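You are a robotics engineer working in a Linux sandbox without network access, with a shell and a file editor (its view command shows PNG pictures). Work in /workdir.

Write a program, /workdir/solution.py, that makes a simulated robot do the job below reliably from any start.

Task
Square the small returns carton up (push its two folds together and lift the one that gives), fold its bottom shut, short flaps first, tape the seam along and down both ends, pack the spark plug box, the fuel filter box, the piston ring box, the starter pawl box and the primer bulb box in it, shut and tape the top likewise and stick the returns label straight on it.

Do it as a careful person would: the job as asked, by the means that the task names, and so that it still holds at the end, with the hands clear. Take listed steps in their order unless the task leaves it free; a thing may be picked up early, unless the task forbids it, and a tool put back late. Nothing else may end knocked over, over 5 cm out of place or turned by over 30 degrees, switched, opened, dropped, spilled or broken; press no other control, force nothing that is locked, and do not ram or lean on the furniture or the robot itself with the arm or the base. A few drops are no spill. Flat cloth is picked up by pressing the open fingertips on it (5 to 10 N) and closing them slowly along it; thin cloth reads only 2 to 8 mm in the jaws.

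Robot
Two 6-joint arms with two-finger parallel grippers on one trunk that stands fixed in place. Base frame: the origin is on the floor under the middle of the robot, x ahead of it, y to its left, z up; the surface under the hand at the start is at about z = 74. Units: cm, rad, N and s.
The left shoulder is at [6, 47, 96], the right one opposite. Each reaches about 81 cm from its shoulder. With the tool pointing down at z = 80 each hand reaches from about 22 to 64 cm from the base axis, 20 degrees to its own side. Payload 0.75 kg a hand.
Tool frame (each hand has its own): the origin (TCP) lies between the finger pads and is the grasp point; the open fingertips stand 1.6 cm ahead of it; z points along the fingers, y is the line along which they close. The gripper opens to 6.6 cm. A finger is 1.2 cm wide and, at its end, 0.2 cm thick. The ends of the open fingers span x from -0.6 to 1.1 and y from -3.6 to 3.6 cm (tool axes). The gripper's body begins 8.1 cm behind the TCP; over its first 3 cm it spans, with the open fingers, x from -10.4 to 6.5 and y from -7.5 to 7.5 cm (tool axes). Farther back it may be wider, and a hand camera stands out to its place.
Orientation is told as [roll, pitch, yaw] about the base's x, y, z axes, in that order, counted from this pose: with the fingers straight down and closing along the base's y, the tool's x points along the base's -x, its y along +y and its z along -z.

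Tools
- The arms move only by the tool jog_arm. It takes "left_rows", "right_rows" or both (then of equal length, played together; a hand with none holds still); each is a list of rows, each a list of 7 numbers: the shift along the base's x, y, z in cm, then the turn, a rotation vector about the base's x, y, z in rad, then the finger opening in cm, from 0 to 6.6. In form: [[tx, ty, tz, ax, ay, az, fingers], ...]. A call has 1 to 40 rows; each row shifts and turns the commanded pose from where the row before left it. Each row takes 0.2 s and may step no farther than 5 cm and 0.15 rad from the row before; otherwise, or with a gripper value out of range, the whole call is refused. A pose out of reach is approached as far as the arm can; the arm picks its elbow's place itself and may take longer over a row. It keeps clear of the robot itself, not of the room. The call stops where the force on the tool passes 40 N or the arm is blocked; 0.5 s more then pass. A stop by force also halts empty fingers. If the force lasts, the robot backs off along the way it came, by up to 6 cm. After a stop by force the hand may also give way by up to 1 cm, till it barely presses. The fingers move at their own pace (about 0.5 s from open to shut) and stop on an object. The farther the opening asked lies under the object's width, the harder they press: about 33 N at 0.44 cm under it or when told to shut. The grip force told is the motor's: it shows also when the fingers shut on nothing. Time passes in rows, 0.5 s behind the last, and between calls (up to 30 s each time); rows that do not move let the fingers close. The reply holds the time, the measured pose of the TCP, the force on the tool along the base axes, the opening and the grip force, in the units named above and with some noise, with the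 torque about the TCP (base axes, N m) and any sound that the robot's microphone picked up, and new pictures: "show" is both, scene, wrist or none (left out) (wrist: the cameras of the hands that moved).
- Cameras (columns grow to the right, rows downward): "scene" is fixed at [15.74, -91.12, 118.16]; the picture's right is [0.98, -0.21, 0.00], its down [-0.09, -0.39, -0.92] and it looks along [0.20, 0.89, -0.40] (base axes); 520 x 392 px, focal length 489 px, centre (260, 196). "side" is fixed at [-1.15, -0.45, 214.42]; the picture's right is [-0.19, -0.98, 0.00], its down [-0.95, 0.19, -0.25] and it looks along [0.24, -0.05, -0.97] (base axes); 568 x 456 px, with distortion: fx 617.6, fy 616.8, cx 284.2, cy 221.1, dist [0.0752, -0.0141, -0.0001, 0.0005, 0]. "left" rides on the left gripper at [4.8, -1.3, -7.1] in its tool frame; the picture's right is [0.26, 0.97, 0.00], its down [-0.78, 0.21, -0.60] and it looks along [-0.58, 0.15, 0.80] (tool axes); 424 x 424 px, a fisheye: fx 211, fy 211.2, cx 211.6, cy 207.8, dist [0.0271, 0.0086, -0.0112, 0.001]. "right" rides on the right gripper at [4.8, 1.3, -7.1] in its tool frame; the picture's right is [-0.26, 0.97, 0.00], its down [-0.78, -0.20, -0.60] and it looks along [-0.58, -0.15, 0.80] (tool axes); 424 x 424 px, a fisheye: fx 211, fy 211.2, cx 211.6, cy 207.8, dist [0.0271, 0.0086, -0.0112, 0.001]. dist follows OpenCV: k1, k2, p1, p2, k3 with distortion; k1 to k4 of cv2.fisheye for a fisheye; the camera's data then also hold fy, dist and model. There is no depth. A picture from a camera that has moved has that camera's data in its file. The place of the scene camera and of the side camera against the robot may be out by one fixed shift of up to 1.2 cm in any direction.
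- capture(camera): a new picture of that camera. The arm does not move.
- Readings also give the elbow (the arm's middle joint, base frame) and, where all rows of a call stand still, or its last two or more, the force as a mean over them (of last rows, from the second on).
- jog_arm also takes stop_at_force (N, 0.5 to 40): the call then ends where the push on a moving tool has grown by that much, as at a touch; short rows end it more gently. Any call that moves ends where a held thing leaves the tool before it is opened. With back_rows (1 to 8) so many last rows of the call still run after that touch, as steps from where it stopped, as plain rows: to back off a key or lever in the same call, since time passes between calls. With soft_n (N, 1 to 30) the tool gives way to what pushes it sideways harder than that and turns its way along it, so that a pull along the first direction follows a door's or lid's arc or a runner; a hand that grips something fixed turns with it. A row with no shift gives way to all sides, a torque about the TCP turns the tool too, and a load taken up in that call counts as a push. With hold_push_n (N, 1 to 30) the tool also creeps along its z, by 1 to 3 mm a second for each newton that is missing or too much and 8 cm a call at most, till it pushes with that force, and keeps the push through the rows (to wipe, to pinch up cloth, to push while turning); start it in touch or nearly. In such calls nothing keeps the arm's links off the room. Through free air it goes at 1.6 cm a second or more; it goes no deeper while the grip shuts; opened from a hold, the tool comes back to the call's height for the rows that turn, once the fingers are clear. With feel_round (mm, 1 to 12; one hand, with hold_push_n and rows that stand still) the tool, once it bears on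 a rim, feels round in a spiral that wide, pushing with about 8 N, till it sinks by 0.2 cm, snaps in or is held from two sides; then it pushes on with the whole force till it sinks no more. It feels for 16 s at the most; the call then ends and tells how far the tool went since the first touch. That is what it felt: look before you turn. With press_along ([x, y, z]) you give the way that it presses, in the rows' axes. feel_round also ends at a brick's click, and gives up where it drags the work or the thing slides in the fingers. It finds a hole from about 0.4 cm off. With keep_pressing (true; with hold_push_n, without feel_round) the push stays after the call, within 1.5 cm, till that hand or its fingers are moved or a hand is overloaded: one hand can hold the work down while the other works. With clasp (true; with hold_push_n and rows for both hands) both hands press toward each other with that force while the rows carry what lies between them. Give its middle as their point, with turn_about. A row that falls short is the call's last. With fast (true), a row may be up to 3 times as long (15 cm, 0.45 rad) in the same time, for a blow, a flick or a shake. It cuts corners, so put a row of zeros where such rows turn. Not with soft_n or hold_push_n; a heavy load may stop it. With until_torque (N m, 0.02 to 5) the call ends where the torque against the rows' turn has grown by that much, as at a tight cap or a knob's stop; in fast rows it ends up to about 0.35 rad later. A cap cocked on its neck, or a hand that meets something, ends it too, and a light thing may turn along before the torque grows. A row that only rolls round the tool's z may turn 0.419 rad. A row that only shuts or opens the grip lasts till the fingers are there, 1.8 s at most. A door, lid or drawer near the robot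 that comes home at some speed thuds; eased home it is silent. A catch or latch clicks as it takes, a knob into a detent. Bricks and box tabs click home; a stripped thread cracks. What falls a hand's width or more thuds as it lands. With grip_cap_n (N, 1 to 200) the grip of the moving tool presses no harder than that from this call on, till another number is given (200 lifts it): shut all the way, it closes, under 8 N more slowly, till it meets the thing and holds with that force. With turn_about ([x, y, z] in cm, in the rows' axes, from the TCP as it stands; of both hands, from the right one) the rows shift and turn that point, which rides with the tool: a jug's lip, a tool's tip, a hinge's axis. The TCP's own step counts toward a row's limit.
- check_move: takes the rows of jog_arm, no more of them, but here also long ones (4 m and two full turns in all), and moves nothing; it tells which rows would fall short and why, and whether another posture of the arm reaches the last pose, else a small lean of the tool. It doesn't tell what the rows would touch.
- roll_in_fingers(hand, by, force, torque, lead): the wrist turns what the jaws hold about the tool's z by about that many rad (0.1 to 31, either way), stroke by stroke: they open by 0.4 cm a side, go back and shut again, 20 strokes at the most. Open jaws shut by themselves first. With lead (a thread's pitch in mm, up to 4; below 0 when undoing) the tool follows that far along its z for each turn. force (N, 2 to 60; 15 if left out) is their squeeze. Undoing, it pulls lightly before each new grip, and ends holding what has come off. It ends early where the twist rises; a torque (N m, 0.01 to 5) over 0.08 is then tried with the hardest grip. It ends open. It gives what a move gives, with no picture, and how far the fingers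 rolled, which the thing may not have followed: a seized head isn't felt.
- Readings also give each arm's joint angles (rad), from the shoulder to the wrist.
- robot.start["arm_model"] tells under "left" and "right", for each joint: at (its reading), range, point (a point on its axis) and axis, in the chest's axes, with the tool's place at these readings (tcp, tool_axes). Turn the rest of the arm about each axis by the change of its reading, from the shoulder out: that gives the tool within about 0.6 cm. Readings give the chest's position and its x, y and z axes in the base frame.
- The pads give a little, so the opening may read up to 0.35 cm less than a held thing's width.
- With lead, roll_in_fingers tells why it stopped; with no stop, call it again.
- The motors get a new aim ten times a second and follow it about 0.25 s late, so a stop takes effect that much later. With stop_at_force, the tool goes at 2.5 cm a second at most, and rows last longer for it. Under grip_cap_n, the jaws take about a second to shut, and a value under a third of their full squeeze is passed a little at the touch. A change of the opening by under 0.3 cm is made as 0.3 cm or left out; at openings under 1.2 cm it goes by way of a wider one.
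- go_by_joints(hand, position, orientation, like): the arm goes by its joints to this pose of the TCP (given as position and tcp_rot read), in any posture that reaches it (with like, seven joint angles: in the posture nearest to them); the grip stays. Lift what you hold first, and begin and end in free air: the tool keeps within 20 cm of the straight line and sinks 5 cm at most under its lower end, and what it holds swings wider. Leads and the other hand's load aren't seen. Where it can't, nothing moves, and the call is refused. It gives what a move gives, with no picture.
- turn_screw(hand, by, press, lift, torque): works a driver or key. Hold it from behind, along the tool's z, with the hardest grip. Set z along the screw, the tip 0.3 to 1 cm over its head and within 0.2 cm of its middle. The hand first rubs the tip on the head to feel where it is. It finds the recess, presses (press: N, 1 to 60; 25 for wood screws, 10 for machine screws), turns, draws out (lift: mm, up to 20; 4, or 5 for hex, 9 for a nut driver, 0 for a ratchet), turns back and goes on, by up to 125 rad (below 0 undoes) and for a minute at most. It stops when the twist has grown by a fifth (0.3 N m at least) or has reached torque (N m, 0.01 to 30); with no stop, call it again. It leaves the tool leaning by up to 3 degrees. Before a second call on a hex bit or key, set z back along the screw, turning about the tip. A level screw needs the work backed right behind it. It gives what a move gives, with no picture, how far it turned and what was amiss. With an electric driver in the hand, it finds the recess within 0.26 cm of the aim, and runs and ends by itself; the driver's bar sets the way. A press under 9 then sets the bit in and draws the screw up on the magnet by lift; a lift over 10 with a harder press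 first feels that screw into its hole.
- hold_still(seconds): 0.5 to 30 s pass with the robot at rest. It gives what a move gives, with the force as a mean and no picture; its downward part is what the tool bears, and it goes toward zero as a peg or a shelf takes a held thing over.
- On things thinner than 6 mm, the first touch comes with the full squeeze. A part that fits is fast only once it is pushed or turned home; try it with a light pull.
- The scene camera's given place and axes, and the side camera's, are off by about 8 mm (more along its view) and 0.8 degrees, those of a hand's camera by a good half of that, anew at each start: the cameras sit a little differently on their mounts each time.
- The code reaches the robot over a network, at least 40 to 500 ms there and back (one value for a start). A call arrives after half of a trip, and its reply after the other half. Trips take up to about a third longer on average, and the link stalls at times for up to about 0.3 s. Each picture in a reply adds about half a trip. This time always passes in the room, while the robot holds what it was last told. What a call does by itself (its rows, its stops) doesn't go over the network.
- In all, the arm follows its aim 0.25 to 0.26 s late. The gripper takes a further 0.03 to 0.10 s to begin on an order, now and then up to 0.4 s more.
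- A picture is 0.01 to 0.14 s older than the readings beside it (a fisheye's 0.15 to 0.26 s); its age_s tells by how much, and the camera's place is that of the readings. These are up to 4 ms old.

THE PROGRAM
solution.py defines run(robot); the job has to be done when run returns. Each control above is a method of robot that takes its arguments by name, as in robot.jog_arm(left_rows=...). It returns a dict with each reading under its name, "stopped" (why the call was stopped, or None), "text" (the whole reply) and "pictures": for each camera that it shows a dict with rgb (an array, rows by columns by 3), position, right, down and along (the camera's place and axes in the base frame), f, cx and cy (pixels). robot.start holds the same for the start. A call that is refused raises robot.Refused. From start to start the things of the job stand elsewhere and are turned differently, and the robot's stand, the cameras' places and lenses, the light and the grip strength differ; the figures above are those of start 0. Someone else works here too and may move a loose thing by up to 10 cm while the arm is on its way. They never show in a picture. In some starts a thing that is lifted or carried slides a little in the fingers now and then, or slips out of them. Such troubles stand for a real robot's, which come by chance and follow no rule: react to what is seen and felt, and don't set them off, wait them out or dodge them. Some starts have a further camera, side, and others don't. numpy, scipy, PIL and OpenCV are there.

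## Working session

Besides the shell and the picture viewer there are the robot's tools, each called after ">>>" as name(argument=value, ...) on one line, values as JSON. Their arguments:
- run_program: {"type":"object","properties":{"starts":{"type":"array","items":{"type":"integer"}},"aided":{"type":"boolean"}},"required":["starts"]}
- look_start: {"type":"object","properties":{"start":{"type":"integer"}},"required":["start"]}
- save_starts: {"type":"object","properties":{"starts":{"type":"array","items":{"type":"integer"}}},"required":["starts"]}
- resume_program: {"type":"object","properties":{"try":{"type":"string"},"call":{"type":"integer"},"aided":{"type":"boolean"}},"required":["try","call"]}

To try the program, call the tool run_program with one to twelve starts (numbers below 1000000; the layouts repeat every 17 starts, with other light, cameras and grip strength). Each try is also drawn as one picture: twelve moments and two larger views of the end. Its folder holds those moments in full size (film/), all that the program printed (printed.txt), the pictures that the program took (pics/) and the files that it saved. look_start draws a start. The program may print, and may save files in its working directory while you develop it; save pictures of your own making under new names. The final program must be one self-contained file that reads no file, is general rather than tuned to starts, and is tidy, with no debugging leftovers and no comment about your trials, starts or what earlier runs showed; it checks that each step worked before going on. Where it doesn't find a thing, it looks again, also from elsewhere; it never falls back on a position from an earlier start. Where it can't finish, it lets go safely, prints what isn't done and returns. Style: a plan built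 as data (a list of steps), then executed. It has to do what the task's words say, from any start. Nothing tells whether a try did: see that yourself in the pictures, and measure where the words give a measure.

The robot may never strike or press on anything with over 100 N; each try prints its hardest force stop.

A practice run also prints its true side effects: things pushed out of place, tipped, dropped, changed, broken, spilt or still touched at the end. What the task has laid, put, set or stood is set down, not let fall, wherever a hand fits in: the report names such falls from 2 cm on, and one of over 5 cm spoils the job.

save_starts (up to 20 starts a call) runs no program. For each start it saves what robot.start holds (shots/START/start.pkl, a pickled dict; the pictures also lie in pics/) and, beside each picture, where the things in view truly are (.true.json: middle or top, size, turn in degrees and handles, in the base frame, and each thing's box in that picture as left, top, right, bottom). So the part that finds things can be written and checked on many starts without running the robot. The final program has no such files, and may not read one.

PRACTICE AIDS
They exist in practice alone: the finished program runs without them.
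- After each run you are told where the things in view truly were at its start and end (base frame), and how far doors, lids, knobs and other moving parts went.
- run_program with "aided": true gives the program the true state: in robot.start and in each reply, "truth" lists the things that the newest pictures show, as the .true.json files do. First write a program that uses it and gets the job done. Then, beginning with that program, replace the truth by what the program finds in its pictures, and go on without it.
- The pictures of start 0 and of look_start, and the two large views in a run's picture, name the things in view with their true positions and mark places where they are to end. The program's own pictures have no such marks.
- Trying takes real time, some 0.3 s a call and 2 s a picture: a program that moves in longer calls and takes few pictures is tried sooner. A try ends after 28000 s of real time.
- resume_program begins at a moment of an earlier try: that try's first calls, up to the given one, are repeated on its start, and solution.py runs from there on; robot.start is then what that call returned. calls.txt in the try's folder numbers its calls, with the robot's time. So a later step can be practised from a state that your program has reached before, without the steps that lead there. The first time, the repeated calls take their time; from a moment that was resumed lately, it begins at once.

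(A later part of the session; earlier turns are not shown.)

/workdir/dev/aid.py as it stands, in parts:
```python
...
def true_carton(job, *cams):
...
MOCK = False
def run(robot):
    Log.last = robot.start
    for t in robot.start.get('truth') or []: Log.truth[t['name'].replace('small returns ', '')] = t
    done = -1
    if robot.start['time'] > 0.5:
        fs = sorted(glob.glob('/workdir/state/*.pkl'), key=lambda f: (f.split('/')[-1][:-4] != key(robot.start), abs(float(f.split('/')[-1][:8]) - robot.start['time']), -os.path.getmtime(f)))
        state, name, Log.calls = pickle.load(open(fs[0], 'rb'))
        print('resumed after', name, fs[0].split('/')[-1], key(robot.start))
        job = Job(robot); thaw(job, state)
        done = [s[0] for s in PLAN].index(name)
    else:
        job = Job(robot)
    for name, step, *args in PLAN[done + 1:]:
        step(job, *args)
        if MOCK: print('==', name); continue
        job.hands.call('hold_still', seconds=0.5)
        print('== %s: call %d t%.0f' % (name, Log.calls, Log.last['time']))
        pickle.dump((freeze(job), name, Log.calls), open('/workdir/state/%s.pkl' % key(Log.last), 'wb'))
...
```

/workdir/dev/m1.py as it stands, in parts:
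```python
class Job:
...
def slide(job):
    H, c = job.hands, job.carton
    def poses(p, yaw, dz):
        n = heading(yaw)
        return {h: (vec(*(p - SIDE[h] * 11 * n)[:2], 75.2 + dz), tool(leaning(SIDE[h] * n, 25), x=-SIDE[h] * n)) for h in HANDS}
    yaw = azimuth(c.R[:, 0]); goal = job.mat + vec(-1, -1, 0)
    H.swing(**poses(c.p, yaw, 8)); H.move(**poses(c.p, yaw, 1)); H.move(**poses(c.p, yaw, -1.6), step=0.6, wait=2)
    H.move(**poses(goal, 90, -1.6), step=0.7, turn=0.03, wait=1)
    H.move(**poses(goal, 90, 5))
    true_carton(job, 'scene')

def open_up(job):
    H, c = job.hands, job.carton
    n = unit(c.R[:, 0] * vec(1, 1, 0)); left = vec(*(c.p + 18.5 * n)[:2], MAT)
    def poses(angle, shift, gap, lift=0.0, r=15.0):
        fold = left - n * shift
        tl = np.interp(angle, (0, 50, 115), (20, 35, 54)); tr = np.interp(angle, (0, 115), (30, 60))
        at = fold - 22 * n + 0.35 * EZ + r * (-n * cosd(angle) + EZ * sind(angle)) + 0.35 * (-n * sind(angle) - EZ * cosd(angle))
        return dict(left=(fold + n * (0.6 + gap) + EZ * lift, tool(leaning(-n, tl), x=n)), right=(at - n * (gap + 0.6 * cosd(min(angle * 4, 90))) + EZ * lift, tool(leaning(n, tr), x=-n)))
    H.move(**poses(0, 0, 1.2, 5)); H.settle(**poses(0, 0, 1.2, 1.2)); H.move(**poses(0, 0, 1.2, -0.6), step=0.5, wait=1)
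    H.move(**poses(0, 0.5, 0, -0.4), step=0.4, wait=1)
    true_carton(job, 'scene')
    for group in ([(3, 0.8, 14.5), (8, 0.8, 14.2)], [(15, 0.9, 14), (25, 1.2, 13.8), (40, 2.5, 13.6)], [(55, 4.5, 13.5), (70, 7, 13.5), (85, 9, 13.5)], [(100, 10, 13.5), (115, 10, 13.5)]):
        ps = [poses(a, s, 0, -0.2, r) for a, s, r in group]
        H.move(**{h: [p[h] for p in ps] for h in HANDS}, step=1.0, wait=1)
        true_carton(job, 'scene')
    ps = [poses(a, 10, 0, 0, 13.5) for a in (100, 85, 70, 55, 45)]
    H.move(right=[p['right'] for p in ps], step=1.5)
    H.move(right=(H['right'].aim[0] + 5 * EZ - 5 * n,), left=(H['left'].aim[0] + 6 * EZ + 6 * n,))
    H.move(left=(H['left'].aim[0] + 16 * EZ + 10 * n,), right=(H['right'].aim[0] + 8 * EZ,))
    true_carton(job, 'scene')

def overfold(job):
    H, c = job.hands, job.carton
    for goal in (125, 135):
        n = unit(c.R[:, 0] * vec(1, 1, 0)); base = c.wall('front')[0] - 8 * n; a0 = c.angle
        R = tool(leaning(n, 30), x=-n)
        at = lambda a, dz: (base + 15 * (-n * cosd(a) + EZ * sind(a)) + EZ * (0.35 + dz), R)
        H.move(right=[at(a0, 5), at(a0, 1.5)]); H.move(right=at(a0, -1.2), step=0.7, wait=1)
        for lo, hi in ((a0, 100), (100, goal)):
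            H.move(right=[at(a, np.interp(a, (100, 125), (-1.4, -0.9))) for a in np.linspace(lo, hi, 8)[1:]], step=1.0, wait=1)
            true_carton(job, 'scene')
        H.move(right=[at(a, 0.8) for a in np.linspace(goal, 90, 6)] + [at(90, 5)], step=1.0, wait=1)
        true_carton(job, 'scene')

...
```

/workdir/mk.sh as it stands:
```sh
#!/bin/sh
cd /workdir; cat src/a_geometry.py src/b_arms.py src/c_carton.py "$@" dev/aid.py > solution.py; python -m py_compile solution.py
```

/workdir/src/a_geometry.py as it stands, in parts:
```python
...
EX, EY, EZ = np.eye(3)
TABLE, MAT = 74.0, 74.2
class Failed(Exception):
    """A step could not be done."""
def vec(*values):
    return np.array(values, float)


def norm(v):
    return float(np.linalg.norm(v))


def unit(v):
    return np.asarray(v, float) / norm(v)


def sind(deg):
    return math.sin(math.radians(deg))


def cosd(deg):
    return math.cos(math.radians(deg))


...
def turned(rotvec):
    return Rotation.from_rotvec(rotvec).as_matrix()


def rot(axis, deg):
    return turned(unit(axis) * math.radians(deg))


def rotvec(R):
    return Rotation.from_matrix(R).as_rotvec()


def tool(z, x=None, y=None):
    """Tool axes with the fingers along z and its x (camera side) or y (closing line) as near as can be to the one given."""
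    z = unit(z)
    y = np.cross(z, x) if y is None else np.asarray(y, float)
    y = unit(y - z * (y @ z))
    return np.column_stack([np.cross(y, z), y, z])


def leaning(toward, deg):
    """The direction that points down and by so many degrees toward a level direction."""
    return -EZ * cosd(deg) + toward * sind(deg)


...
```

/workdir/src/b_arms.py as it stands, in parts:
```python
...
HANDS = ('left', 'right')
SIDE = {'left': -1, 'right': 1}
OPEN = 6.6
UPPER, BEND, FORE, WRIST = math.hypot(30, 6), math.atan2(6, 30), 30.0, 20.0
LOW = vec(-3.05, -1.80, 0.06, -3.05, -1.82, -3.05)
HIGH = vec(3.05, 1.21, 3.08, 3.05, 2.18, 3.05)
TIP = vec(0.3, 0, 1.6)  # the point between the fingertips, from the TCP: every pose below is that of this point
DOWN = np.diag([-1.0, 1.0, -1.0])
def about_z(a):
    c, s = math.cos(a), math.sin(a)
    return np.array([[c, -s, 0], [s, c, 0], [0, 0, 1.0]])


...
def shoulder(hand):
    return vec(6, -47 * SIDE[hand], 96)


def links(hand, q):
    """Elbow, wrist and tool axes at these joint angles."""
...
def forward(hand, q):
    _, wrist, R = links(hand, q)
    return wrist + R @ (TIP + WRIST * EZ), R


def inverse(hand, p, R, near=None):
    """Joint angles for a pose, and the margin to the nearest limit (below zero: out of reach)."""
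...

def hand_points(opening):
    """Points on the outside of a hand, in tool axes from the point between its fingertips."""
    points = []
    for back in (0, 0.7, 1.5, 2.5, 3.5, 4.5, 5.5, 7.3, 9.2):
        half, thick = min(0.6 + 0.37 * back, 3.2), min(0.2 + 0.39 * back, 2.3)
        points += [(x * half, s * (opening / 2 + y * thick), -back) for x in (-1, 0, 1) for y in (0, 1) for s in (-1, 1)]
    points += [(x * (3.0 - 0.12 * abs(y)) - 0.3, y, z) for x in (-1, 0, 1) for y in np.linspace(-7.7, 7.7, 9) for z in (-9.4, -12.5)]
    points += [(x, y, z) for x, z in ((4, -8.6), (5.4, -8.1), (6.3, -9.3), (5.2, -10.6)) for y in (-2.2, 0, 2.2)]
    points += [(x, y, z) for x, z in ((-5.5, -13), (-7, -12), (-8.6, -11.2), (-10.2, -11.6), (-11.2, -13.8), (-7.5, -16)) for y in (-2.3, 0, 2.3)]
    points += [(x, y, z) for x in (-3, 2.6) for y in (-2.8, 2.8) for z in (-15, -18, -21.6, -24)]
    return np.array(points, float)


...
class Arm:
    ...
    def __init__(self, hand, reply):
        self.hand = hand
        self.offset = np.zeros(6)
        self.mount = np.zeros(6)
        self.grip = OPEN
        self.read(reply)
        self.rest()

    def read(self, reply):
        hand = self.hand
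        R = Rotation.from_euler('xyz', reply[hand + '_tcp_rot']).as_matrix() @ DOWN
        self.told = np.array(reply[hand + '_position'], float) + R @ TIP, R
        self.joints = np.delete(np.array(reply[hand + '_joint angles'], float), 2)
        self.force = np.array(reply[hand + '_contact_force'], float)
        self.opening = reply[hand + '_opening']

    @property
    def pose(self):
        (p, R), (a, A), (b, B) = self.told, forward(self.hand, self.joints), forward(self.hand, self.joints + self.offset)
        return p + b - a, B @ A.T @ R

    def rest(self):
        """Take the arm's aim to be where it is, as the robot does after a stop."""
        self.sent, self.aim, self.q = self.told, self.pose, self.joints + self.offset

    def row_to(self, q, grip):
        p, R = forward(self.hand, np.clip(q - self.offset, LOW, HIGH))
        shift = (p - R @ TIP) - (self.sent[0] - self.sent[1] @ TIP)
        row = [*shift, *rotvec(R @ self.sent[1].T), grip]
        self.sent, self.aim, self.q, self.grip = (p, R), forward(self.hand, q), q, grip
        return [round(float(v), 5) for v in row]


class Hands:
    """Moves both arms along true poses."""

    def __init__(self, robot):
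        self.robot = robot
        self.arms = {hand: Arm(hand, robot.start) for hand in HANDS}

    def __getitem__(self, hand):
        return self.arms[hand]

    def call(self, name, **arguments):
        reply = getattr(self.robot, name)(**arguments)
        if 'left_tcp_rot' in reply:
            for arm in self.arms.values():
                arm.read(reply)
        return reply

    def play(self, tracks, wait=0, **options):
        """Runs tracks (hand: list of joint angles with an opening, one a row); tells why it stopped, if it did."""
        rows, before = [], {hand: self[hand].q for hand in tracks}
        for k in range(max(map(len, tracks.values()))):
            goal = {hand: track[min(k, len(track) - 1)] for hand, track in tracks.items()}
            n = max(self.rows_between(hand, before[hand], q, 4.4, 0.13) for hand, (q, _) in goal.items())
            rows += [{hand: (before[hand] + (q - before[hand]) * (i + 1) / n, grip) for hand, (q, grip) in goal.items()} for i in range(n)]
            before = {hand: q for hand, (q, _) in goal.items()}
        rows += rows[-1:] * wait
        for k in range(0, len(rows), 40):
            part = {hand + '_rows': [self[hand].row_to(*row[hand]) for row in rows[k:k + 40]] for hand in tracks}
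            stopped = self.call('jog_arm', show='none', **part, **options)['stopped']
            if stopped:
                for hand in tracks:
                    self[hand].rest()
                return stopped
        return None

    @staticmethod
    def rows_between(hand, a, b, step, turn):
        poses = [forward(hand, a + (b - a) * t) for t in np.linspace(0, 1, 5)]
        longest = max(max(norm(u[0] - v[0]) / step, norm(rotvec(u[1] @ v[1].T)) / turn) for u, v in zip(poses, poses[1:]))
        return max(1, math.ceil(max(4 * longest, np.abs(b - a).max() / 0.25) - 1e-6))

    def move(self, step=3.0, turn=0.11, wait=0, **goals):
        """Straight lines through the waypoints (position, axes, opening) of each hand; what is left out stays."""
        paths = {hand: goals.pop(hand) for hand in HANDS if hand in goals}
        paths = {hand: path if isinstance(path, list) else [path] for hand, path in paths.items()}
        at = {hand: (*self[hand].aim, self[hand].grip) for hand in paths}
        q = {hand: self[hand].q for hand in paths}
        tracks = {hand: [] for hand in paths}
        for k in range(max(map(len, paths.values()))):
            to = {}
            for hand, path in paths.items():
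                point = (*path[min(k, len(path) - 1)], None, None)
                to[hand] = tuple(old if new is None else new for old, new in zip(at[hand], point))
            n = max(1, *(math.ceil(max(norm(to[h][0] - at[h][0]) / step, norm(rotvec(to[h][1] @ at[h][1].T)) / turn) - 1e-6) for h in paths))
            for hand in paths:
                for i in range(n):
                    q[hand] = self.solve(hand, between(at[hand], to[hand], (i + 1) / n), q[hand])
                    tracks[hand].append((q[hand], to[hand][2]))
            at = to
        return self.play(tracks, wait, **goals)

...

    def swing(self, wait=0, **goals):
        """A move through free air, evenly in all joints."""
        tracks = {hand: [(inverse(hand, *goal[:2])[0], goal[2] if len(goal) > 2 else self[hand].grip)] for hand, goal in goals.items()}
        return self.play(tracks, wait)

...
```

```bash
cd /workdir
python - <<'E'
s=open('src/b_arms.py').read()
s=s.replace('''def hand_points(opening):''','''def weight_moments(hand, q):
    """What the arm's own weight does to each joint, in N m."""
    s, top = SIDE[hand], shoulder(hand)
    elbow, wrist, R = links(hand, q)
    level = about_z(s * q[0])[:, 1]
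    fore = (wrist - elbow) / FORE
    axes = (s * EZ, level, level, s * fore, rot(fore, s * math.degrees(q[3])) @ level, s * R[:, 2])
    masses = ((0.8, (top + elbow) / 2, 2), (0.85, (elbow + wrist) / 2, 3), (0.9, wrist + R @ vec(-1.5, 0, 9), 6))
    return vec(*(sum(np.cross(at - pivot, -0.098 * mass * EZ) @ axis for mass, at, last in masses if j < last)
                 for j, (pivot, axis) in enumerate(zip((top, top, elbow, elbow, wrist, wrist), axes))))


def hand_points(opening):''')
s=s.replace('''TIP = vec(''','''FRICTION = np.radians([0.16, 0.48, 0.11, 0.17, 0.25, 0.14])  # how far each joint trails its aim
LOADED = np.radians([0, 0.082, 0.082, 0, 0, 0])  # and how much farther for each N m on it
SAG = np.radians([0, 0.188, 0.094, 0.5, 0.4, 0.9])  # how far each N m bends it
TIP = vec(''')
a=s.index("        self.grip = OPEN\n        self.read(reply)"); b=s.index("    def read(self, reply)")
s=s[:a]+'''        self.bias = vec(0, 0, 0.8), turned(np.radians([-0.8 * SIDE[hand], -0.7, 0]))
        self.lead = np.zeros(6)
        self.grip = OPEN
        self.read(reply)
        self.rest()

'''+s[b:]
a=s.index("    def rest(self)"); b=s.index("class Hands")
s=s[:a]+'''    @property
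    def error(self):
        return self.pose[0] - self.aim[0]

    def rest(self):
        """Take the arm's aim to be where it is, as the robot does after a stop."""
        self.sent, self.aim, self.q = self.told, self.pose, self.joints + self.offset
        self.driven = self.q

    def learn(self):
        """In free air, what is left between the aim and the hand is allowed for from now on."""
        self.bias = self.bias[0] + self.error, self.bias[1] @ self.aim[1].T @ self.pose[1]

    def row_to(self, q, grip):
        """The row that takes the hand to these true joint angles, with friction and sag allowed for, and whether it gets there."""
        self.aim, self.q, self.grip = forward(self.hand, q), q, grip
        driven = inverse(self.hand, self.aim[0] - self.bias[0], self.aim[1] @ self.bias[1].T, q)[0]
        moments = weight_moments(self.hand, q)
        band = 0.92 * (FRICTION + LOADED * np.abs(moments))
        self.lead, self.driven = np.clip(self.lead + 12 * (driven - self.driven), -band, band), driven
        p, R = forward(self.hand, np.clip(driven - self.offset + self.lead - SAG * moments, LOW, HIGH))
        tcp = self.sent[0] - self.sent[1] @ TIP
        shift, turn = p - R @ TIP - tcp, rotvec(R @ self.sent[1].T)
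        share = min(1, 4.9 / (norm(shift) + 1e-9), 0.148 / (norm(turn) + 1e-9))
        R = turned(turn * share) @ self.sent[1]
        self.sent = tcp + shift * share + R @ TIP, R
        return [round(float(v), 5) for v in (*shift * share, *turn * share, grip)], share == 1


'''+s[b:]
a=s.index("        rows += rows[-1:] * wait"); b=s.index("    @staticmethod")
s=s[:a]+'''        rows += rows[-1:] * wait
        while rows:
            part = {hand + '_rows': [] for hand in tracks}
            for _ in range(40):
                steps = {hand: self[hand].row_to(*rows[0][hand]) for hand in tracks}
                for hand, (row, _) in steps.items():
                    part[hand + '_rows'].append(row)
                if all(there for _, there in steps.values()):
                    rows.pop(0)
                if not rows:
                    break
            stopped = self.call('jog_arm', show='none', **part, **options)['stopped']
            if stopped:
                for hand in tracks:
                    self[hand].rest()
                return stopped
        return None

'''+s[b:]
a=s.index("    def swing(")
s=s[:a]+'''    def swing(self, **goals):
        """A move through free air, evenly in all joints."""
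        tracks = {hand: [(inverse(hand, *goal[:2])[0], goal[2] if len(goal) > 2 else self[hand].grip)] for hand, goal in goals.items()}
        stopped = self.play(tracks, 1)
        for hand in goals:
            self[hand].learn()
        return stopped

    def settle(self, tolerance=0.15, **goals):
        """A move that ends in free air, with what the soft joints leave over taken out."""
        hands = [hand for hand in HANDS if hand in goals]
        stopped = self.move(wait=1, **goals)
        for _ in range(3):
            hands = [hand for hand in hands if norm(self[hand].error) > tolerance]
            if stopped or not hands:
                break
            for hand in hands:
                self[hand].learn()
            stopped = self.move(wait=1, **{hand: () for hand in hands})
        return stopped


'''
s=s.replace("point = (*path[min(k, len(path) - 1)], None, None)","point = (*path[min(k, len(path) - 1)], None, None, None)")
open('src/b_arms.py','w').write(s)
s=open('dev/m1.py').read()
s=s.replace("H.move(**poses(c.p, yaw, -1.6), step=0.6, wait=2)","H.move(**poses(c.p, yaw, -0.5), step=0.6, wait=2)").replace("poses(goal, 90, -1.6)","poses(goal, 90, -0.5)")
s=s.replace("H.move(**poses(0, 0, 1.2, -0.6), step=0.5, wait=1)","H.move(**poses(0, 0, 1.2, 0.15), step=0.5, wait=1)").replace("poses(0, 0.5, 0, -0.4)","poses(0, 0.2, 0, 0.15)")
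s=s.replace("poses(a, s, 0, -0.2, r)","poses(a, s, 0, 0.15, r)").replace("at(a0, -1.2)","at(a0, -0.5)").replace("(-1.4, -0.9)","(-0.6, -0.3)")
s=s.replace("[(3, 0.8, 14.5), (8, 0.8, 14.2)], [(15, 0.9, 14), (25, 1.2, 13.8), (40, 2.5, 13.6)]","[(2, 0.4, 14.6), (8, 0.4, 14.4)], [(15, 0.6, 14.2), (25, 1.0, 14), (40, 2.5, 13.8)]")
s=s.replace("""        true_carton(job, 'scene')
    ps = [poses(a, 10""","""        if true_carton(job, 'scene').angle < group[-1][0] - 12 and not MOCK: raise Failed('no')
    ps = [poses(a, 10""")
open('dev/m1.py','w').write(s)
s=open('dev/aid.py').read()
s=s.replace("        step(job, *args)\n","        try: step(job, *args)\n        except Failed as e: print('FAILED', name, e); return\n")
open('dev/aid.py','w').write(s)
E
./mk.sh dev/m1.py; python mock.py | tail -3
```

```text
#40 r[41.5 10.4 86.3] e[-0.5  0.3  0.9] r1 F[0 0 0] o6.60  
#42 r[41.7 -0.5 97.9] e[-0.3 -0.   2.8] r3 F[0 0 0] o6.60  
== overfold
```

>>> run_program(starts=[0], aided=true)

```text
start 0: the program ran to its end; ended at 24 s after 20 calls; force stops 0; side effects: rt carton left is still touched; picture: runs/012_start0/film.png
truly, at the start (base frame, cm): spark plug box middle [31.5, 33.1, 75.3], turned 164.0 degrees; small returns carton inside top [40.7, 3.6, 82.0], turned -96.0 degrees; fuel filter box middle [41.8, 29.2, 75.7], turned -172.0 degrees; piston ring box middle [31.1, -32.0, 75.0], turned -162.0 degrees; starter pawl box middle [32.7, -45.3, 75.2], turned -3.0 degrees; primer bulb box middle [44.4, -26.8, 75.6], turned -94.0 degrees; returns label middle [57.4, 33.2, 81.5], turned -53.0 degrees; small returns carton left bottom flap middle [37.0, 7.5, 75.0], turned to 0.0 degrees (shut 90.0, open 0.0); small returns carton back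 bottom flap middle [34.8, -10.9, 75.3], turned to 0.0 degrees (shut 90.0, open 0.0); small returns carton left wall middle [45.4, 6.7, 75.0], turned to 2.0 degrees (shut 90.0, open 0.0); small returns carton right bottom flap middle [34.8, -14.4, 74.6], turned to -0.0 degrees (shut 90.0, open 0.0); small returns carton front bottom flap middle [36.2, 4.0, 74.4], turned to 0.0 degrees (shut 90.0, open 0.0); small returns carton back wall middle [43.6, -11.8, 75.3], turned to 178.0 degrees (shut 90.0, open 0.0); small returns carton right wall middle [43.3, -15.3, 74.6], turned to 2.0 degrees (shut 90.0, open 0.0); small returns carton left top flap middle [53.9, 5.8, 75.0], turned to 0.0 degrees (shut 90.0, open 0.0); label feeder middle [59.5, 34.8, 77.7], turned -53.0 degrees
truly, at the end (base frame, cm): spark plug box middle [31.5, 33.1, 75.3], turned 164.0 degrees; small returns carton inside top [37.0, 5.3, 82.0], turned -90.0 degrees; fuel filter box middle [41.8, 29.2, 75.7], turned -172.0 degrees; piston ring box middle [31.1, -32.0, 75.0], turned -162.0 degrees; starter pawl box middle [32.7, -45.3, 75.2], turned -3.0 degrees; primer bulb box middle [44.4, -26.8, 75.6], turned -94.0 degrees; returns label middle [57.4, 33.2, 81.5], turned -53.0 degrees; small returns carton left wall middle [41.5, 8.8, 75.0], turned to 2.0 degrees (shut 90.0, open 0.0); small returns carton right wall middle [41.5, -13.2, 74.6], turned to 2.0 degrees (shut 90.0, open 0.0); small returns carton left bottom flap middle [33.0, 8.8, 75.0], turned to 0.0 degrees (shut 90.0, open 0.0); small returns carton left top flap middle [50.0, 8.8, 75.0], turned to 0.0 degrees (shut 90.0, open 0.0); small returns carton back wall middle [41.5, -9.7, 75.3], turned to 178.0 degrees (shut 90.0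, open 0.0); small returns carton right bottom flap middle [33.0, -13.2, 74.6], turned to 0.1 degrees (shut 90.0, open 0.0); small returns carton back bottom flap middle [32.6, -9.7, 75.3], turned to 0.0 degrees (shut 90.0, open 0.0); small returns carton right top flap middle [50.0, -13.2, 74.6], turned to -0.0 degrees (shut 90.0, open 0.0); small returns carton front bottom flap middle [32.6, 5.3, 74.4], turned to 0.2 degrees (shut 90.0, open 0.0)
truly, parts that move: small returns carton left bottom flap turns from 90 (shut) to 0 (open) degrees: 0 at the start, 0 to 0 on the way, 0 at the end; small returns carton back bottom flap turns from 90 (shut) to 0 (open) degrees: 0 at the start, 0 to 0 on the way, 0 at the end; small returns carton left wall turns from 90 (shut) to 0 (open) degrees: 2 at the start, 2 to 2 on the way, 2 at the end; small returns carton right bottom flap turns from 90 (shut) to 0 (open) degrees: -0 at the start, -0 to 0.1 on the way, 0.1 at the end; small returns carton front bottom flap turns from 90 (shut) to 0 (open) degrees: 0 at the start, 0 to 0.2 on the way, 0.2 at the end; small returns carton back wall turns from 90 (shut) to 0 (open) degrees: 178 at the start, 178 to 178 on the way, 178 at the end; small returns carton right wall turns from 90 (shut) to 0 (open) degrees: 2 at the start, 2 to 2 on the way, 2 at the end; small returns carton left top flap turns from 90 (shut) to 0 (open) degrees: 0 at the start, 0 to 0 on the way, 0 at the end
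   CARTON#1 [44.3 -4.3 74.8] x az 84.4 el 0.1 z [100 -10   0] angle 2.0  fit 0.10 
== cal: call 2 t1
#3 l[45.4  6.6 83.4] e[ 0.  -0.1  0.2] r0 F[-4  3  1] o6.60 r[ 43.3 -15.4  83.5] e[ 0.1 -0.1  0.3] r0 F[1 1 2] o6.60  
#4 l[45.5  6.8 76.2] e[0.  0.1 0. ] r0 F[0 0 2] o6.60 r[ 43.2 -15.2  76.3] e[-0.1  0.1  0.1] r0 F[2 1 1] o6.60  
#5 l[46.   6.5 75.6] e[ 0.6 -0.1  0.9] r1 F[-2  5 11] o6.60 r[ 43.3 -14.9  75.7] e[0.  0.3 1. ] r1 F[-10 -10  20] o6.60  
#6 l[41.7 10.4 75.6] e[ 0.6 -0.3  0.9] r1 F[ 5 -2  3] o6.57 r[ 42.3 -11.5  75.8] e[ 1.2 -0.2  1.1] r2 F[ 0 -8 12] o6.55  
#7 l[41.  10.7 79.7] e[-0.1 -0.  -0.5] r0 F[ 1  0 -3] o6.60 r[ 41.  -11.1  79.9] e[-0.1  0.2 -0.3] r0 F[ 0  0 -2] o6.60  
   CARTON#8 [41.5 -0.4 74.8] x az 90.0 el 0.1 z [100   0   0] angle 2.0  fit 0.08 
== slide: call 9 t12
#10 l[41.6 19.8 78.9] e[ 0.1 -0.  -0.3] r0 F[ 4 -1 -2] o6.60 r[ 41.5 -20.4  79.3] e[0.  0.3 0.1] r0 F[ 3  2 -3] o6.60  
#11 l[41.7 20.  75.3] e[ 0.2  0.1 -0.1] r0 F[0 0 1] o6.60 r[ 41.5 -20.7  75.2] e[ 0.1  0.  -0.2] r0 F[-3 -2  2] o6.60  
#12 l[41.4 19.8 75.3] e[-0.1 -0.1 -0.1] r0 F[ 4 -1 -2] o6.60 r[ 41.4 -20.7  75.3] e[-0.1  0.  -0.1] r0 F[-1 -1 -3] o6.60  
#13 l[41.4 19.9 75.4] e[-0.  0. -0.] r0 F[ 4 -2 -3] o6.60  
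#14 l[41.5 19.9 74.5] e[0.  0.  0.1] r0 F[-4  3  4] o6.59 r[ 41.4 -20.6  74.4] e[-0.1  0.1  0. ] r0 F[-5 -2  4] o6.60  
#15 l[41.3 18.5 74.5] e[-0.1  0.   0.1] r0 F[-4  1  1] o6.60 r[ 41.5 -19.8  74.4] e[ 0.  -0.1  0.1] r1 F[-5 -3  3] o6.60  
   CARTON#16 [41.5 -0.4 74.8] x az 90.0 el 0.1 z [100   0   0] angle 2.0  fit 0.08 
#17 l[41.5 18.2 74.6] e[ 0.  -0.1  0.2] r0 F[1 0 0] o6.60 r[ 41.4 -18.9  76.4] e[-0.1  0.2  0. ] r0 F[ 3  2 -3] o6.60  
   CARTON#18 [41.5 -0.4 74.8] x az 89.8 el 0.1 z [100   0   0] angle 2.0  fit 0.08 
#19 l[41.6 16.3 74.6] e[0.1 0.1 0.2] r0 F[-4  4  4] o6.60 r[ 41.2 -17.1  83.4] e[-0.2  0.1  0.1] r1 F[ 4  3 -2] o6.60  
   CARTON#20 [41.5 -2.2 74.8] x az 90.1 el 0.1 z [100   0   0] angle 2.0  fit 0.09 
FAILED open no
```

```bash
cd /workdir && python - <<'E'
s=open('dev/m1.py').read()
a=s.index('def open_up'); b=s.index('def overfold')
s=s[:a]+'''def open_up(job):
    H, c = job.hands, job.carton
    n = unit(c.R[:, 0] * vec(1, 1, 0)); left = vec(*(c.p + 18.5 * n)[:2], MAT)
    def poses(angle, shift, r, gap=0, lift=0.0):
        fold = left - n * shift
        L = tool(leaning(-n, np.interp(angle, (0, 50, 115), (20, 35, 54))), x=n); R = tool(leaning(n, np.interp(angle, (0, 30, 115), (32, 45, 62))), x=-n)
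        at = fold - 22 * n + 0.35 * EZ + r * (-n * cosd(angle) + EZ * sind(angle)) + 0.35 * (-n * sind(angle) - EZ * cosd(angle))
        return dict(left=(fold + n * (gap + 0.6 * L[:, 0] @ n) + EZ * (lift + 0.1 - 0.6 * L[2, 0]), L), right=(at + 0.6 * R[:, 0] + EZ * lift, R))
    H.move(**poses(2, 0, 16, 1, 5)); H.settle(**poses(2, 0, 16, 1, 1.2)); H.move(**poses(2, 0, 16, 1), step=0.5)
    H.move(**poses(2, 0, 14, -0.7), step=0.4, wait=1)
    true_carton(job, 'scene')
    for group in ([(8, 0, 13.8)], [(15, 0.2, 13.8), (25, 0.8, 13.8), (40, 2.5, 13.8)], [(55, 4.5, 13.5), (70, 7, 13.5), (85, 9, 13.5)], [(100, 10, 13.5), (115, 10, 13.5)]):
        ps = [poses(a, s, r, -0.7 if a < 20 else -0.3) for a, s, r in group]
        H.move(**{h: [p[h] for p in ps] for h in HANDS}, step=0.8, wait=1)
        if true_carton(job, 'scene').angle < group[-1][0] - 12 and not MOCK: raise Failed('no')
    ps = [poses(a, 10, 13.5) for a in (100, 85, 70, 55, 45)]
    H.move(right=[p['right'] for p in ps], step=1.5)
    H.move(right=(H['right'].aim[0] + 5 * EZ - 5 * n,), left=(H['left'].aim[0] + 6 * EZ + 6 * n,))
    H.move(left=(H['left'].aim[0] + 16 * EZ + 10 * n,), right=(H['right'].aim[0] + 8 * EZ,))
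    true_carton(job, 'scene')

'''+s[b:]
open('dev/m1.py','w').write(s)
E
./mk.sh dev/m1.py; python mock.py slide | grep -v '^#'
```

```text
resumed after slide 00012.50_40_12_81_41_-12_82.pkl 00012.50_40_12_81_41_-12_82
== open
== overfold
```

>>> resume_program(try="012_start0", call=9, aided=true)

```text
start 0: the program ran to its end; ended at 25 s after 12 calls; force stops 0; side effects: rt carton right is still touched; rt carton back is still touched; rt carton left is still touched; picture: runs/013_start0/film.png
truly, at the start (base frame, cm): spark plug box middle [31.5, 33.1, 75.3], turned 164.0 degrees; small returns carton inside top [40.7, 3.6, 82.0], turned -96.0 degrees; fuel filter box middle [41.8, 29.2, 75.7], turned -172.0 degrees; piston ring box middle [31.1, -32.0, 75.0], turned -162.0 degrees; starter pawl box middle [32.7, -45.3, 75.2], turned -3.0 degrees; primer bulb box middle [44.4, -26.8, 75.6], turned -94.0 degrees; returns label middle [57.4, 33.2, 81.5], turned -53.0 degrees; small returns carton left bottom flap middle [37.0, 7.5, 75.0], turned to 0.0 degrees (shut 90.0, open 0.0); small returns carton back bottom flap middle [34.8, -10.9, 75.3], turned to 0.0 degrees (shut 90.0, open 0.0); small returns carton left wall middle [45.4, 6.7, 75.0], turned to 2.0 degrees (shut 90.0, open 0.0); small returns carton right bottom flap middle [34.8, -14.4, 74.6], turned to -0.0 degrees (shut 90.0, open 0.0); small returns carton front bottom flap middle [36.2, 4.0, 74.4], turned to 0.0 degrees (shut 90.0, open 0.0); small returns carton back wall middle [43.6, -11.8, 75.3], turned to 178.0 degrees (shut 90.0, open 0.0); small returns carton right wall middle [43.3, -15.3, 74.6], turned to 2.0 degrees (shut 90.0, open 0.0);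 small returns carton left top flap middle [53.9, 5.8, 75.0], turned to 0.0 degrees (shut 90.0, open 0.0); label feeder middle [59.5, 34.8, 77.7], turned -53.0 degrees
truly, at the end (base frame, cm): small returns carton middle [42.3, 6.7, 76.8], turned -89.0 degrees; spark plug box middle [31.5, 33.1, 75.3], turned 164.0 degrees; small returns carton inside top [37.8, 8.3, 84.3], turned -89.0 degrees; fuel filter box middle [41.8, 29.2, 75.7], turned -172.0 degrees; piston ring box middle [31.1, -32.0, 75.0], turned -162.0 degrees; starter pawl box middle [32.7, -45.3, 75.2], turned -3.0 degrees; primer bulb box middle [44.4, -26.8, 75.6], turned -94.0 degrees; returns label middle [57.4, 33.2, 81.5], turned -53.0 degrees; small returns carton left wall middle [42.3, 10.2, 76.6], turned to 2.1 degrees (shut 90.0, open 0.0); small returns carton right wall middle [42.8, -11.3, 81.2], turned to 2.1 degrees (shut 90.0, open 0.0); small returns carton left bottom flap middle [33.8, 10.0, 76.6], turned to 0.0 degrees (shut 90.0, open 0.0); small returns carton right bottom flap middle [34.3, -11.5, 81.2], turned to 0.1 degrees (shut 90.0, open 0.0); small returns carton left top flap middle [50.8, 10.4, 76.7], turned to 0.0 degrees (shut 90.0, open 0.0); small returns carton back wall middle [42.7, -7.7, 81.0], turned to 177.9 degrees (shut 90.0, open 0.0); small returns carton right top flap middle [51.2, -11.1, 81.2], turned to -0.0 degrees (shut 90.0, open 0.0); small returns carton front bottom flap middle [33.5, 6.5, 76.8], turned to 0.2 degrees (shut 90.0, open 0.0)
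truly, parts that move: small returns carton left bottom flap turns from 90 (shut) to 0 (open) degrees: 0 at the start, 0 to 0 on the way, 0 at the end; small returns carton back bottom flap turns from 90 (shut) to 0 (open) degrees: 0 at the start, 0 to 0 on the way, 0 at the end; small returns carton left wall turns from 90 (shut) to 0 (open) degrees: 2 at the start, 2 to 2.1 on the way, 2.1 at the end; small returns carton right bottom flap turns from 90 (shut) to 0 (open) degrees: -0 at the start, -0 to 0.1 on the way, 0.1 at the end; small returns carton front bottom flap turns from 90 (shut) to 0 (open) degrees: 0 at the start, 0 to 0.2 on the way, 0.2 at the end; small returns carton back wall turns from 90 (shut) to 0 (open) degrees: 178 at the start, 177.9 to 178 on the way, 177.9 at the end; small returns carton right wall turns from 90 (shut) to 0 (open) degrees: 2 at the start, 2 to 2.1 on the way, 2.1 at the end; small returns carton left top flap turns from 90 (shut) to 0 (open) degrees: 0 at the start, 0 to 0 on the way, 0 at the end
resumed after slide 00012.50_40_12_81_41_-12_82.pkl 00012.50_40_12_81_41_-12_82
#10 l[41.6 19.6 79.2] e[ 0.1 -0.1 -0.3] r0 F[ 4 -2 -3] o6.60 r[ 41.5 -20.2  79.5] e[0.1 0.2 0.1] r1 F[ 4  2 -3] o6.60  
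#11 l[41.5 19.9 75.5] e[ 0.   0.2 -0.2] r0 F[0 0 2] o6.60 r[ 41.5 -20.4  75.4] e[ 0.   0.  -0.2] r1 F[-2 -2  4] o6.60  
#12 l[41.5 19.5 75.5] e[ 0.  -0.1 -0.2] r0 F[ 2 -1 -2] o6.60 r[ 41.3 -20.4  75.5] e[-0.2  0.  -0.1] r1 F[ 0  1 -2] o6.60  
#13 l[41.2 19.7 75.6] e[-0.2  0.1 -0.1] r1 F[ 2 -2 -4] o6.60 r[ 41.6 -20.3  75.7] e[0.1 0.1 0.1] r0 F[ 4  2 -2] o6.60  
#14 l[41.5 19.5 75.8] e[ 0.1 -0.1  0.1] r0 F[ 2 -1 -3] o6.60  
#15 l[41.6 19.5 74.7] e[ 0.1 -0.1  0.2] r1 F[-3  3  2] o6.60 r[ 41.6 -20.4  74.6] e[0.1 0.1 0.1] r1 F[-3 -1  2] o6.60  
#16 l[41.6 17.8 74.8] e[ 0.1 -0.2  0.3] r1 F[-4  4  3] o6.60 r[ 41.5 -19.6  74.4] e[ 0.  -1.2  0.1] r1 F[-16 -23  18] o6.60  
   CARTON#17 [41.5 -0.5 74.8] x az 89.9 el 0.1 z [100   0   0] angle 2.0  fit 0.10 
#18 l[41.8 18.  74.8] e[0.4 0.1 0.3] r1 F[2 3 7] o6.60 r[ 41.7 -19.   75.4] e[ 0.2 -0.9 -0.3] r1 F[ 1 -9 -3] o6.60  
   CARTON#19 [41.9 -0.1 75.2] x az 90.7 el -1.0 z [100   1   0] angle 2.0  fit 0.07 
#20 l[42.3 16.9 75. ] e[0.8 1.1 0.3] r2 F[-5 20 13] o6.60 r[ 42.4 -18.8  82.8] e[ 1.  -1.2  0.1] r1 F[  4 -14   0] o6.59  
   CARTON#21 [42.5 -0.5 78.9] x az 91.3 el -12.9 z [100   2   0] angle 2.1  fit 0.08 
FAILED open no
```

```bash
cd /workdir && cut -c1-230 runs/003_start3/printed.txt | head -40; python mont.py 13 2.5 3 '*_scene@-3~:180,130,420,310'; ls runs/003_start3/pics | grep png | tr '\n' ' '
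```

```text
[ 37.5 -16.7  74.5] [36.75093575 -1.71871492 74.5       ] [35.65230817 20.25383654 74.5       ] [ 0.99875234  0.04993762 -0.        ]
#1 t4 l [35.5 22.9 84. ] e [0.1 0.1 0.7] re [-1  1  0] F [2.0, 0.9, 3.0] o 6.6 0.0 
#1 t4 r [ 37.6 -19.4  84. ] e [-0.1  0.   0.8] re [0 1 1] F [1.0, -0.3, 1.8] o 6.6 0.1 
#2 t6 l [35.5 22.6 78. ] e [0.  0.1 0.6] re [-1  0  0] F [0.6, 0.9, 2.7] o 6.6 0.0 
#2 t6 r [ 37.6 -19.1  78. ] e [-0.  -0.2  0.8] re [0 1 0] F [0.6, -0.4, 1.6] o 6.6 0.1 
#3 t8 l [35.5 22.6 76. ] e [-0.1  0.2  0.5] re [-1  1  0] F [0.1, 0.3, 1.5] o 6.6 0.1 
#3 t8 r [ 37.6 -19.1  76. ] e [-0.  -0.1  1.1] re [1 1 0] F [0.6, 1.8, 6.1] o 6.6 0.2 
#4 t10 l [35.6 21.5 76. ] e [-0.3  0.3  0.4] re [-1  1  0] F [-2.9, 1.8, 1.2] o 6.6 0.1 
#4 t10 r [ 37.5 -17.4  76. ] e [-0.4 -0.4  0.5] re [0 2 1] F [-2.6, -3.0, 1.9] o 6.6 0.1 
   STATE carton [36.3, 9.3, 74.4] yaw -87.0 tilt 0; bbf=0; bw=178; fbf=0; carton inside [31.9, 9.1, 82.0] yaw -87.0 tilt None; lbf=0; ltf=0; lw=2; rbf=0; rw=2
#7 t11 r [ 37.5 -17.   77.2] e [-0.4 -0.4 -0.5] re [-1  2  0] F [2.7, 0.9, -2.9] o 6.6 0.1 
   STATE carton [36.3, 9.5, 74.4] yaw -87.0 tilt 0; bbf=0; bw=178; fbf=0; carton inside [31.8, 9.3, 82.1] yaw -87.0 tilt None; lbf=0; ltf=0; lw=2; rbf=0; rw=2
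#9 t12 r [ 37.5 -16.8  78.4] e [-0.5 -0.6 -0.8] re [-1  3  0] F [4.1, 1.2, -2.5] o 6.6 0.0 
   STATE carton [36.2, 9.5, 74.7] yaw -87.0 tilt 2; bbf=0; bw=178; fbf=0; carton inside [31.8, 9.5, 82.3] yaw -87.0 tilt None; lbf=0; ltf=0; lw=2; rbf=0; rw=2
#11 t14 r [ 37.5 -16.1  80.7] e [-0.2 -1.  -1. ] re [-1  3  0] F [3.8, -2.4, -2.9] o 6.6 0.1 
   STATE carton [36.3, 9.8, 75.3] yaw -87.0 tilt 5; bbf=0; bw=178; fbf=0; carton inside [31.8, 10.2, 83.0] yaw -87.0 tilt None; lbf=0; ltf=0; lw=2; rbf=0; rw=2
#13 t16 r [ 37.3 -13.6  84.6] e [-0.  -1.4 -1.1] re [-2  3 -1] F [1.5, -7.8, -2.2] o 6.6 0.1 
   STATE carton [36.5, 10.2, 74.5] yaw -87.0 tilt 1; bbf=0; bw=149; fbf=1; carton inside [31.9, 10.0, 82.1] yaw -87.0 tilt None; lbf=0; ltf=0; lw=30; rbf=0; rw=30
#15 t18 r [37.2 -9.8 87.1] e [ 0.4 -0.9  1. ] re [ 1  2 -1] F [-3.4, -11.7, 12.5] o 6.6 0.1 
   STATE carton [36.7, 10.2, 74.5] yaw -86.0 tilt 1; bw=125; fbf=1; carton inside [32.1, 9.9, 82.1] yaw -86.0 tilt None; lbf=0; ltf=0; lw=55; rbf=0; rtf=0; rw=55
#17 t20 r [36.8 -3.2 88. ] e [ 1.1 -3.   1.9] re [-2  2 -1] F [1.9, -1.4, 2.4] o 6.6 0.0 stopped in row 7 (right hand): the force on the tool passed its limit at 45 N (the readings are from after the stop); the commanded pose is n
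    stops so far: 1, the hardest at 45 N | stopped in row 7 (right hand): the force on the tool passed its limit at 45 N (the readings are from after the stop); the commanded pose is now the measured one
   STATE carton [37.2, 10.6, 74.4] yaw -87.0 tilt 0; bw=106; fbf=1; carton inside [32.8, 10.3, 82.0] yaw -87.0 tilt None; lbf=0; ltf=0; lw=73; rbf=0; rtf=0; rw=73
#19 t21 r [36.6  1.1 87. ] e [ 2.6 -6.5  2.8] re [-7  0 -3] F [2.0, -1.3, 1.1] o 6.6 0.0 stopped in row 5 (right hand): the force on the tool passed its limit at 48 N (the readings are from after the stop); the commanded pose is n
    stops so far: 2, the hardest at 48 N | stopped in row 5 (right hand): the force on the tool passed its limit at 48 N (the readings are from after the stop); the commanded pose is now the measured one
   STATE carton [38.3, 11.7, 74.4] yaw -86.0 tilt 0; bw=106; fbf=1; carton inside [33.9, 11.4, 82.0] yaw -86.0 tilt None; lbf=0; ltf=0; lw=74; rbf=0; rtf=0; rw=74
#21 t25 r [ 40.  -21.3  92.8] e [-0.2  0.1 -0.2] re [0 0 0] F [3.9, 1.0, -3.0] o 6.6 0.1 
    stops so far: 2, the hardest at 48 N
   STATE carton [38.2, 11.6, 74.4] yaw -86.0 tilt 0; fbf=1; ftf=0; carton inside [33.8, 11.3, 82.0] yaw -86.0 tilt None; lbf=0; ltf=0; lw=25; rw=25; red tape gun [48.4, -26.1, 76.9] yaw 10.0 tilt 0
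   STATE carton [38.2, 11.6, 74.4] yaw -86.0 tilt 0; fbf=1; ftf=0; carton inside [33.8, 11.3, 82.0] yaw -86.0 tilt None; lbf=0; ltf=0; lw=25; rw=25; red tape gun [48.4, -26.1, 76.9] yaw 10.0 tilt 0
(450, 1800, 3)
000_left.png 000_right.png 000_scene.png 000_side.png 002_left.png 002_right.png 002_scene.png 003_left.png 003_right.png 003_scene.png 005_side.png 006_scene.png 008_scene.png 010_scene.png 012_scene.png 014_scene.png 016_scene.png 018_scene.png 020_scene.png 022_scene.png 025_scene.png 026_side.png 
```

View /workdir/view/a.png

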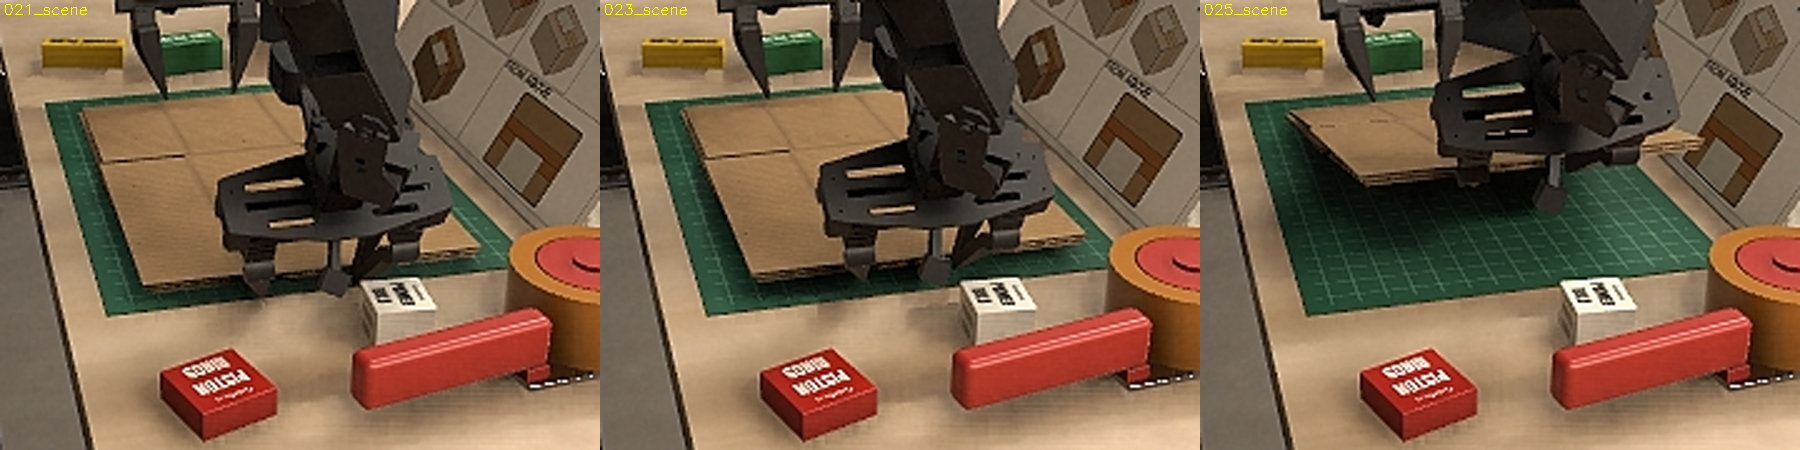

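```bash
cd /workdir && python - <<'E'
s=open('dev/m1.py').read()
a=s.index('def open_up'); b=s.index('def overfold')
s=s[:a]+'''def open_up(job):
    H, c = job.hands, job.carton
    n = unit(c.R[:, 0] * vec(1, 1, 0)); left = vec(*(c.p + 18.5 * n)[:2], MAT)
    def poses(angle, shift, r, gap=0, lift=0.0):
        fold = left - n * shift
        L = tool(leaning(-n, np.interp(angle, (15, 50, 115), (26, 35, 54))), x=n); R = tool(leaning(n, np.interp(angle, (2, 30, 115), (35, 45, 62))), x=-n)
        at = fold - 22 * n + 0.35 * EZ + r * (-n * cosd(angle) + EZ * sind(angle)) + np.interp(angle, (20, 50), (0, 0.35)) * (-n * sind(angle) - EZ * cosd(angle))
        return dict(left=(fold + n * (gap + 0.6 * L[:, 0] @ n) + EZ * (lift - 0.25 - 0.6 * L[2, 0]), L), right=(at + 0.6 * R[:, 0] + EZ * lift, R))
    H.move(**poses(2, 0, 16, 1, 5)); H.settle(**poses(2, 0, 16, 1, 1.2)); H.move(**poses(2, 0, 16, 1), step=0.5)
    H.move(**poses(2, 0, 14.4, -0.5), step=0.4, wait=1)
    true_carton(job, 'scene')
    for group in ([(8, 0, 14.3)], [(15, 0.2, 14.2)], [(25, 0.8, 14.2), (40, 2.5, 14.2)], [(55, 4.5, 14), (70, 7, 13.8), (85, 9, 13.5)], [(100, 10, 13.5), (115, 10, 13.5)]):
        ps = [poses(a, s, r, -0.5 if a < 20 else -0.2) for a, s, r in group]
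        H.move(**{h: [p[h] for p in ps] for h in HANDS}, step=0.8, wait=1)
        if true_carton(job, 'scene').angle < group[-1][0] - 15 and not MOCK: raise Failed('no')
    ps = [poses(a, 10, 13.5) for a in (100, 85, 70, 55, 45)]
    H.move(right=[p['right'] for p in ps], step=1.5)
    true_carton(job, 'scene')
    H.move(right=(H['right'].aim[0] + 8 * EZ - 8 * n,), left=(H['left'].aim[0] + 6 * EZ + 6 * n,))
    H.move(left=(H['left'].aim[0] + 16 * EZ + 10 * n,), right=(H['right'].aim[0] + 8 * EZ,))
    true_carton(job, 'scene')

'''+s[b:]
open('dev/m1.py','w').write(s)
E
./mk.sh dev/m1.py; python mock.py slide | grep -v '^#'
```

```text
resumed after slide 00012.50_40_12_81_41_-12_82.pkl 00012.50_40_12_81_41_-12_82
== open
== overfold
```

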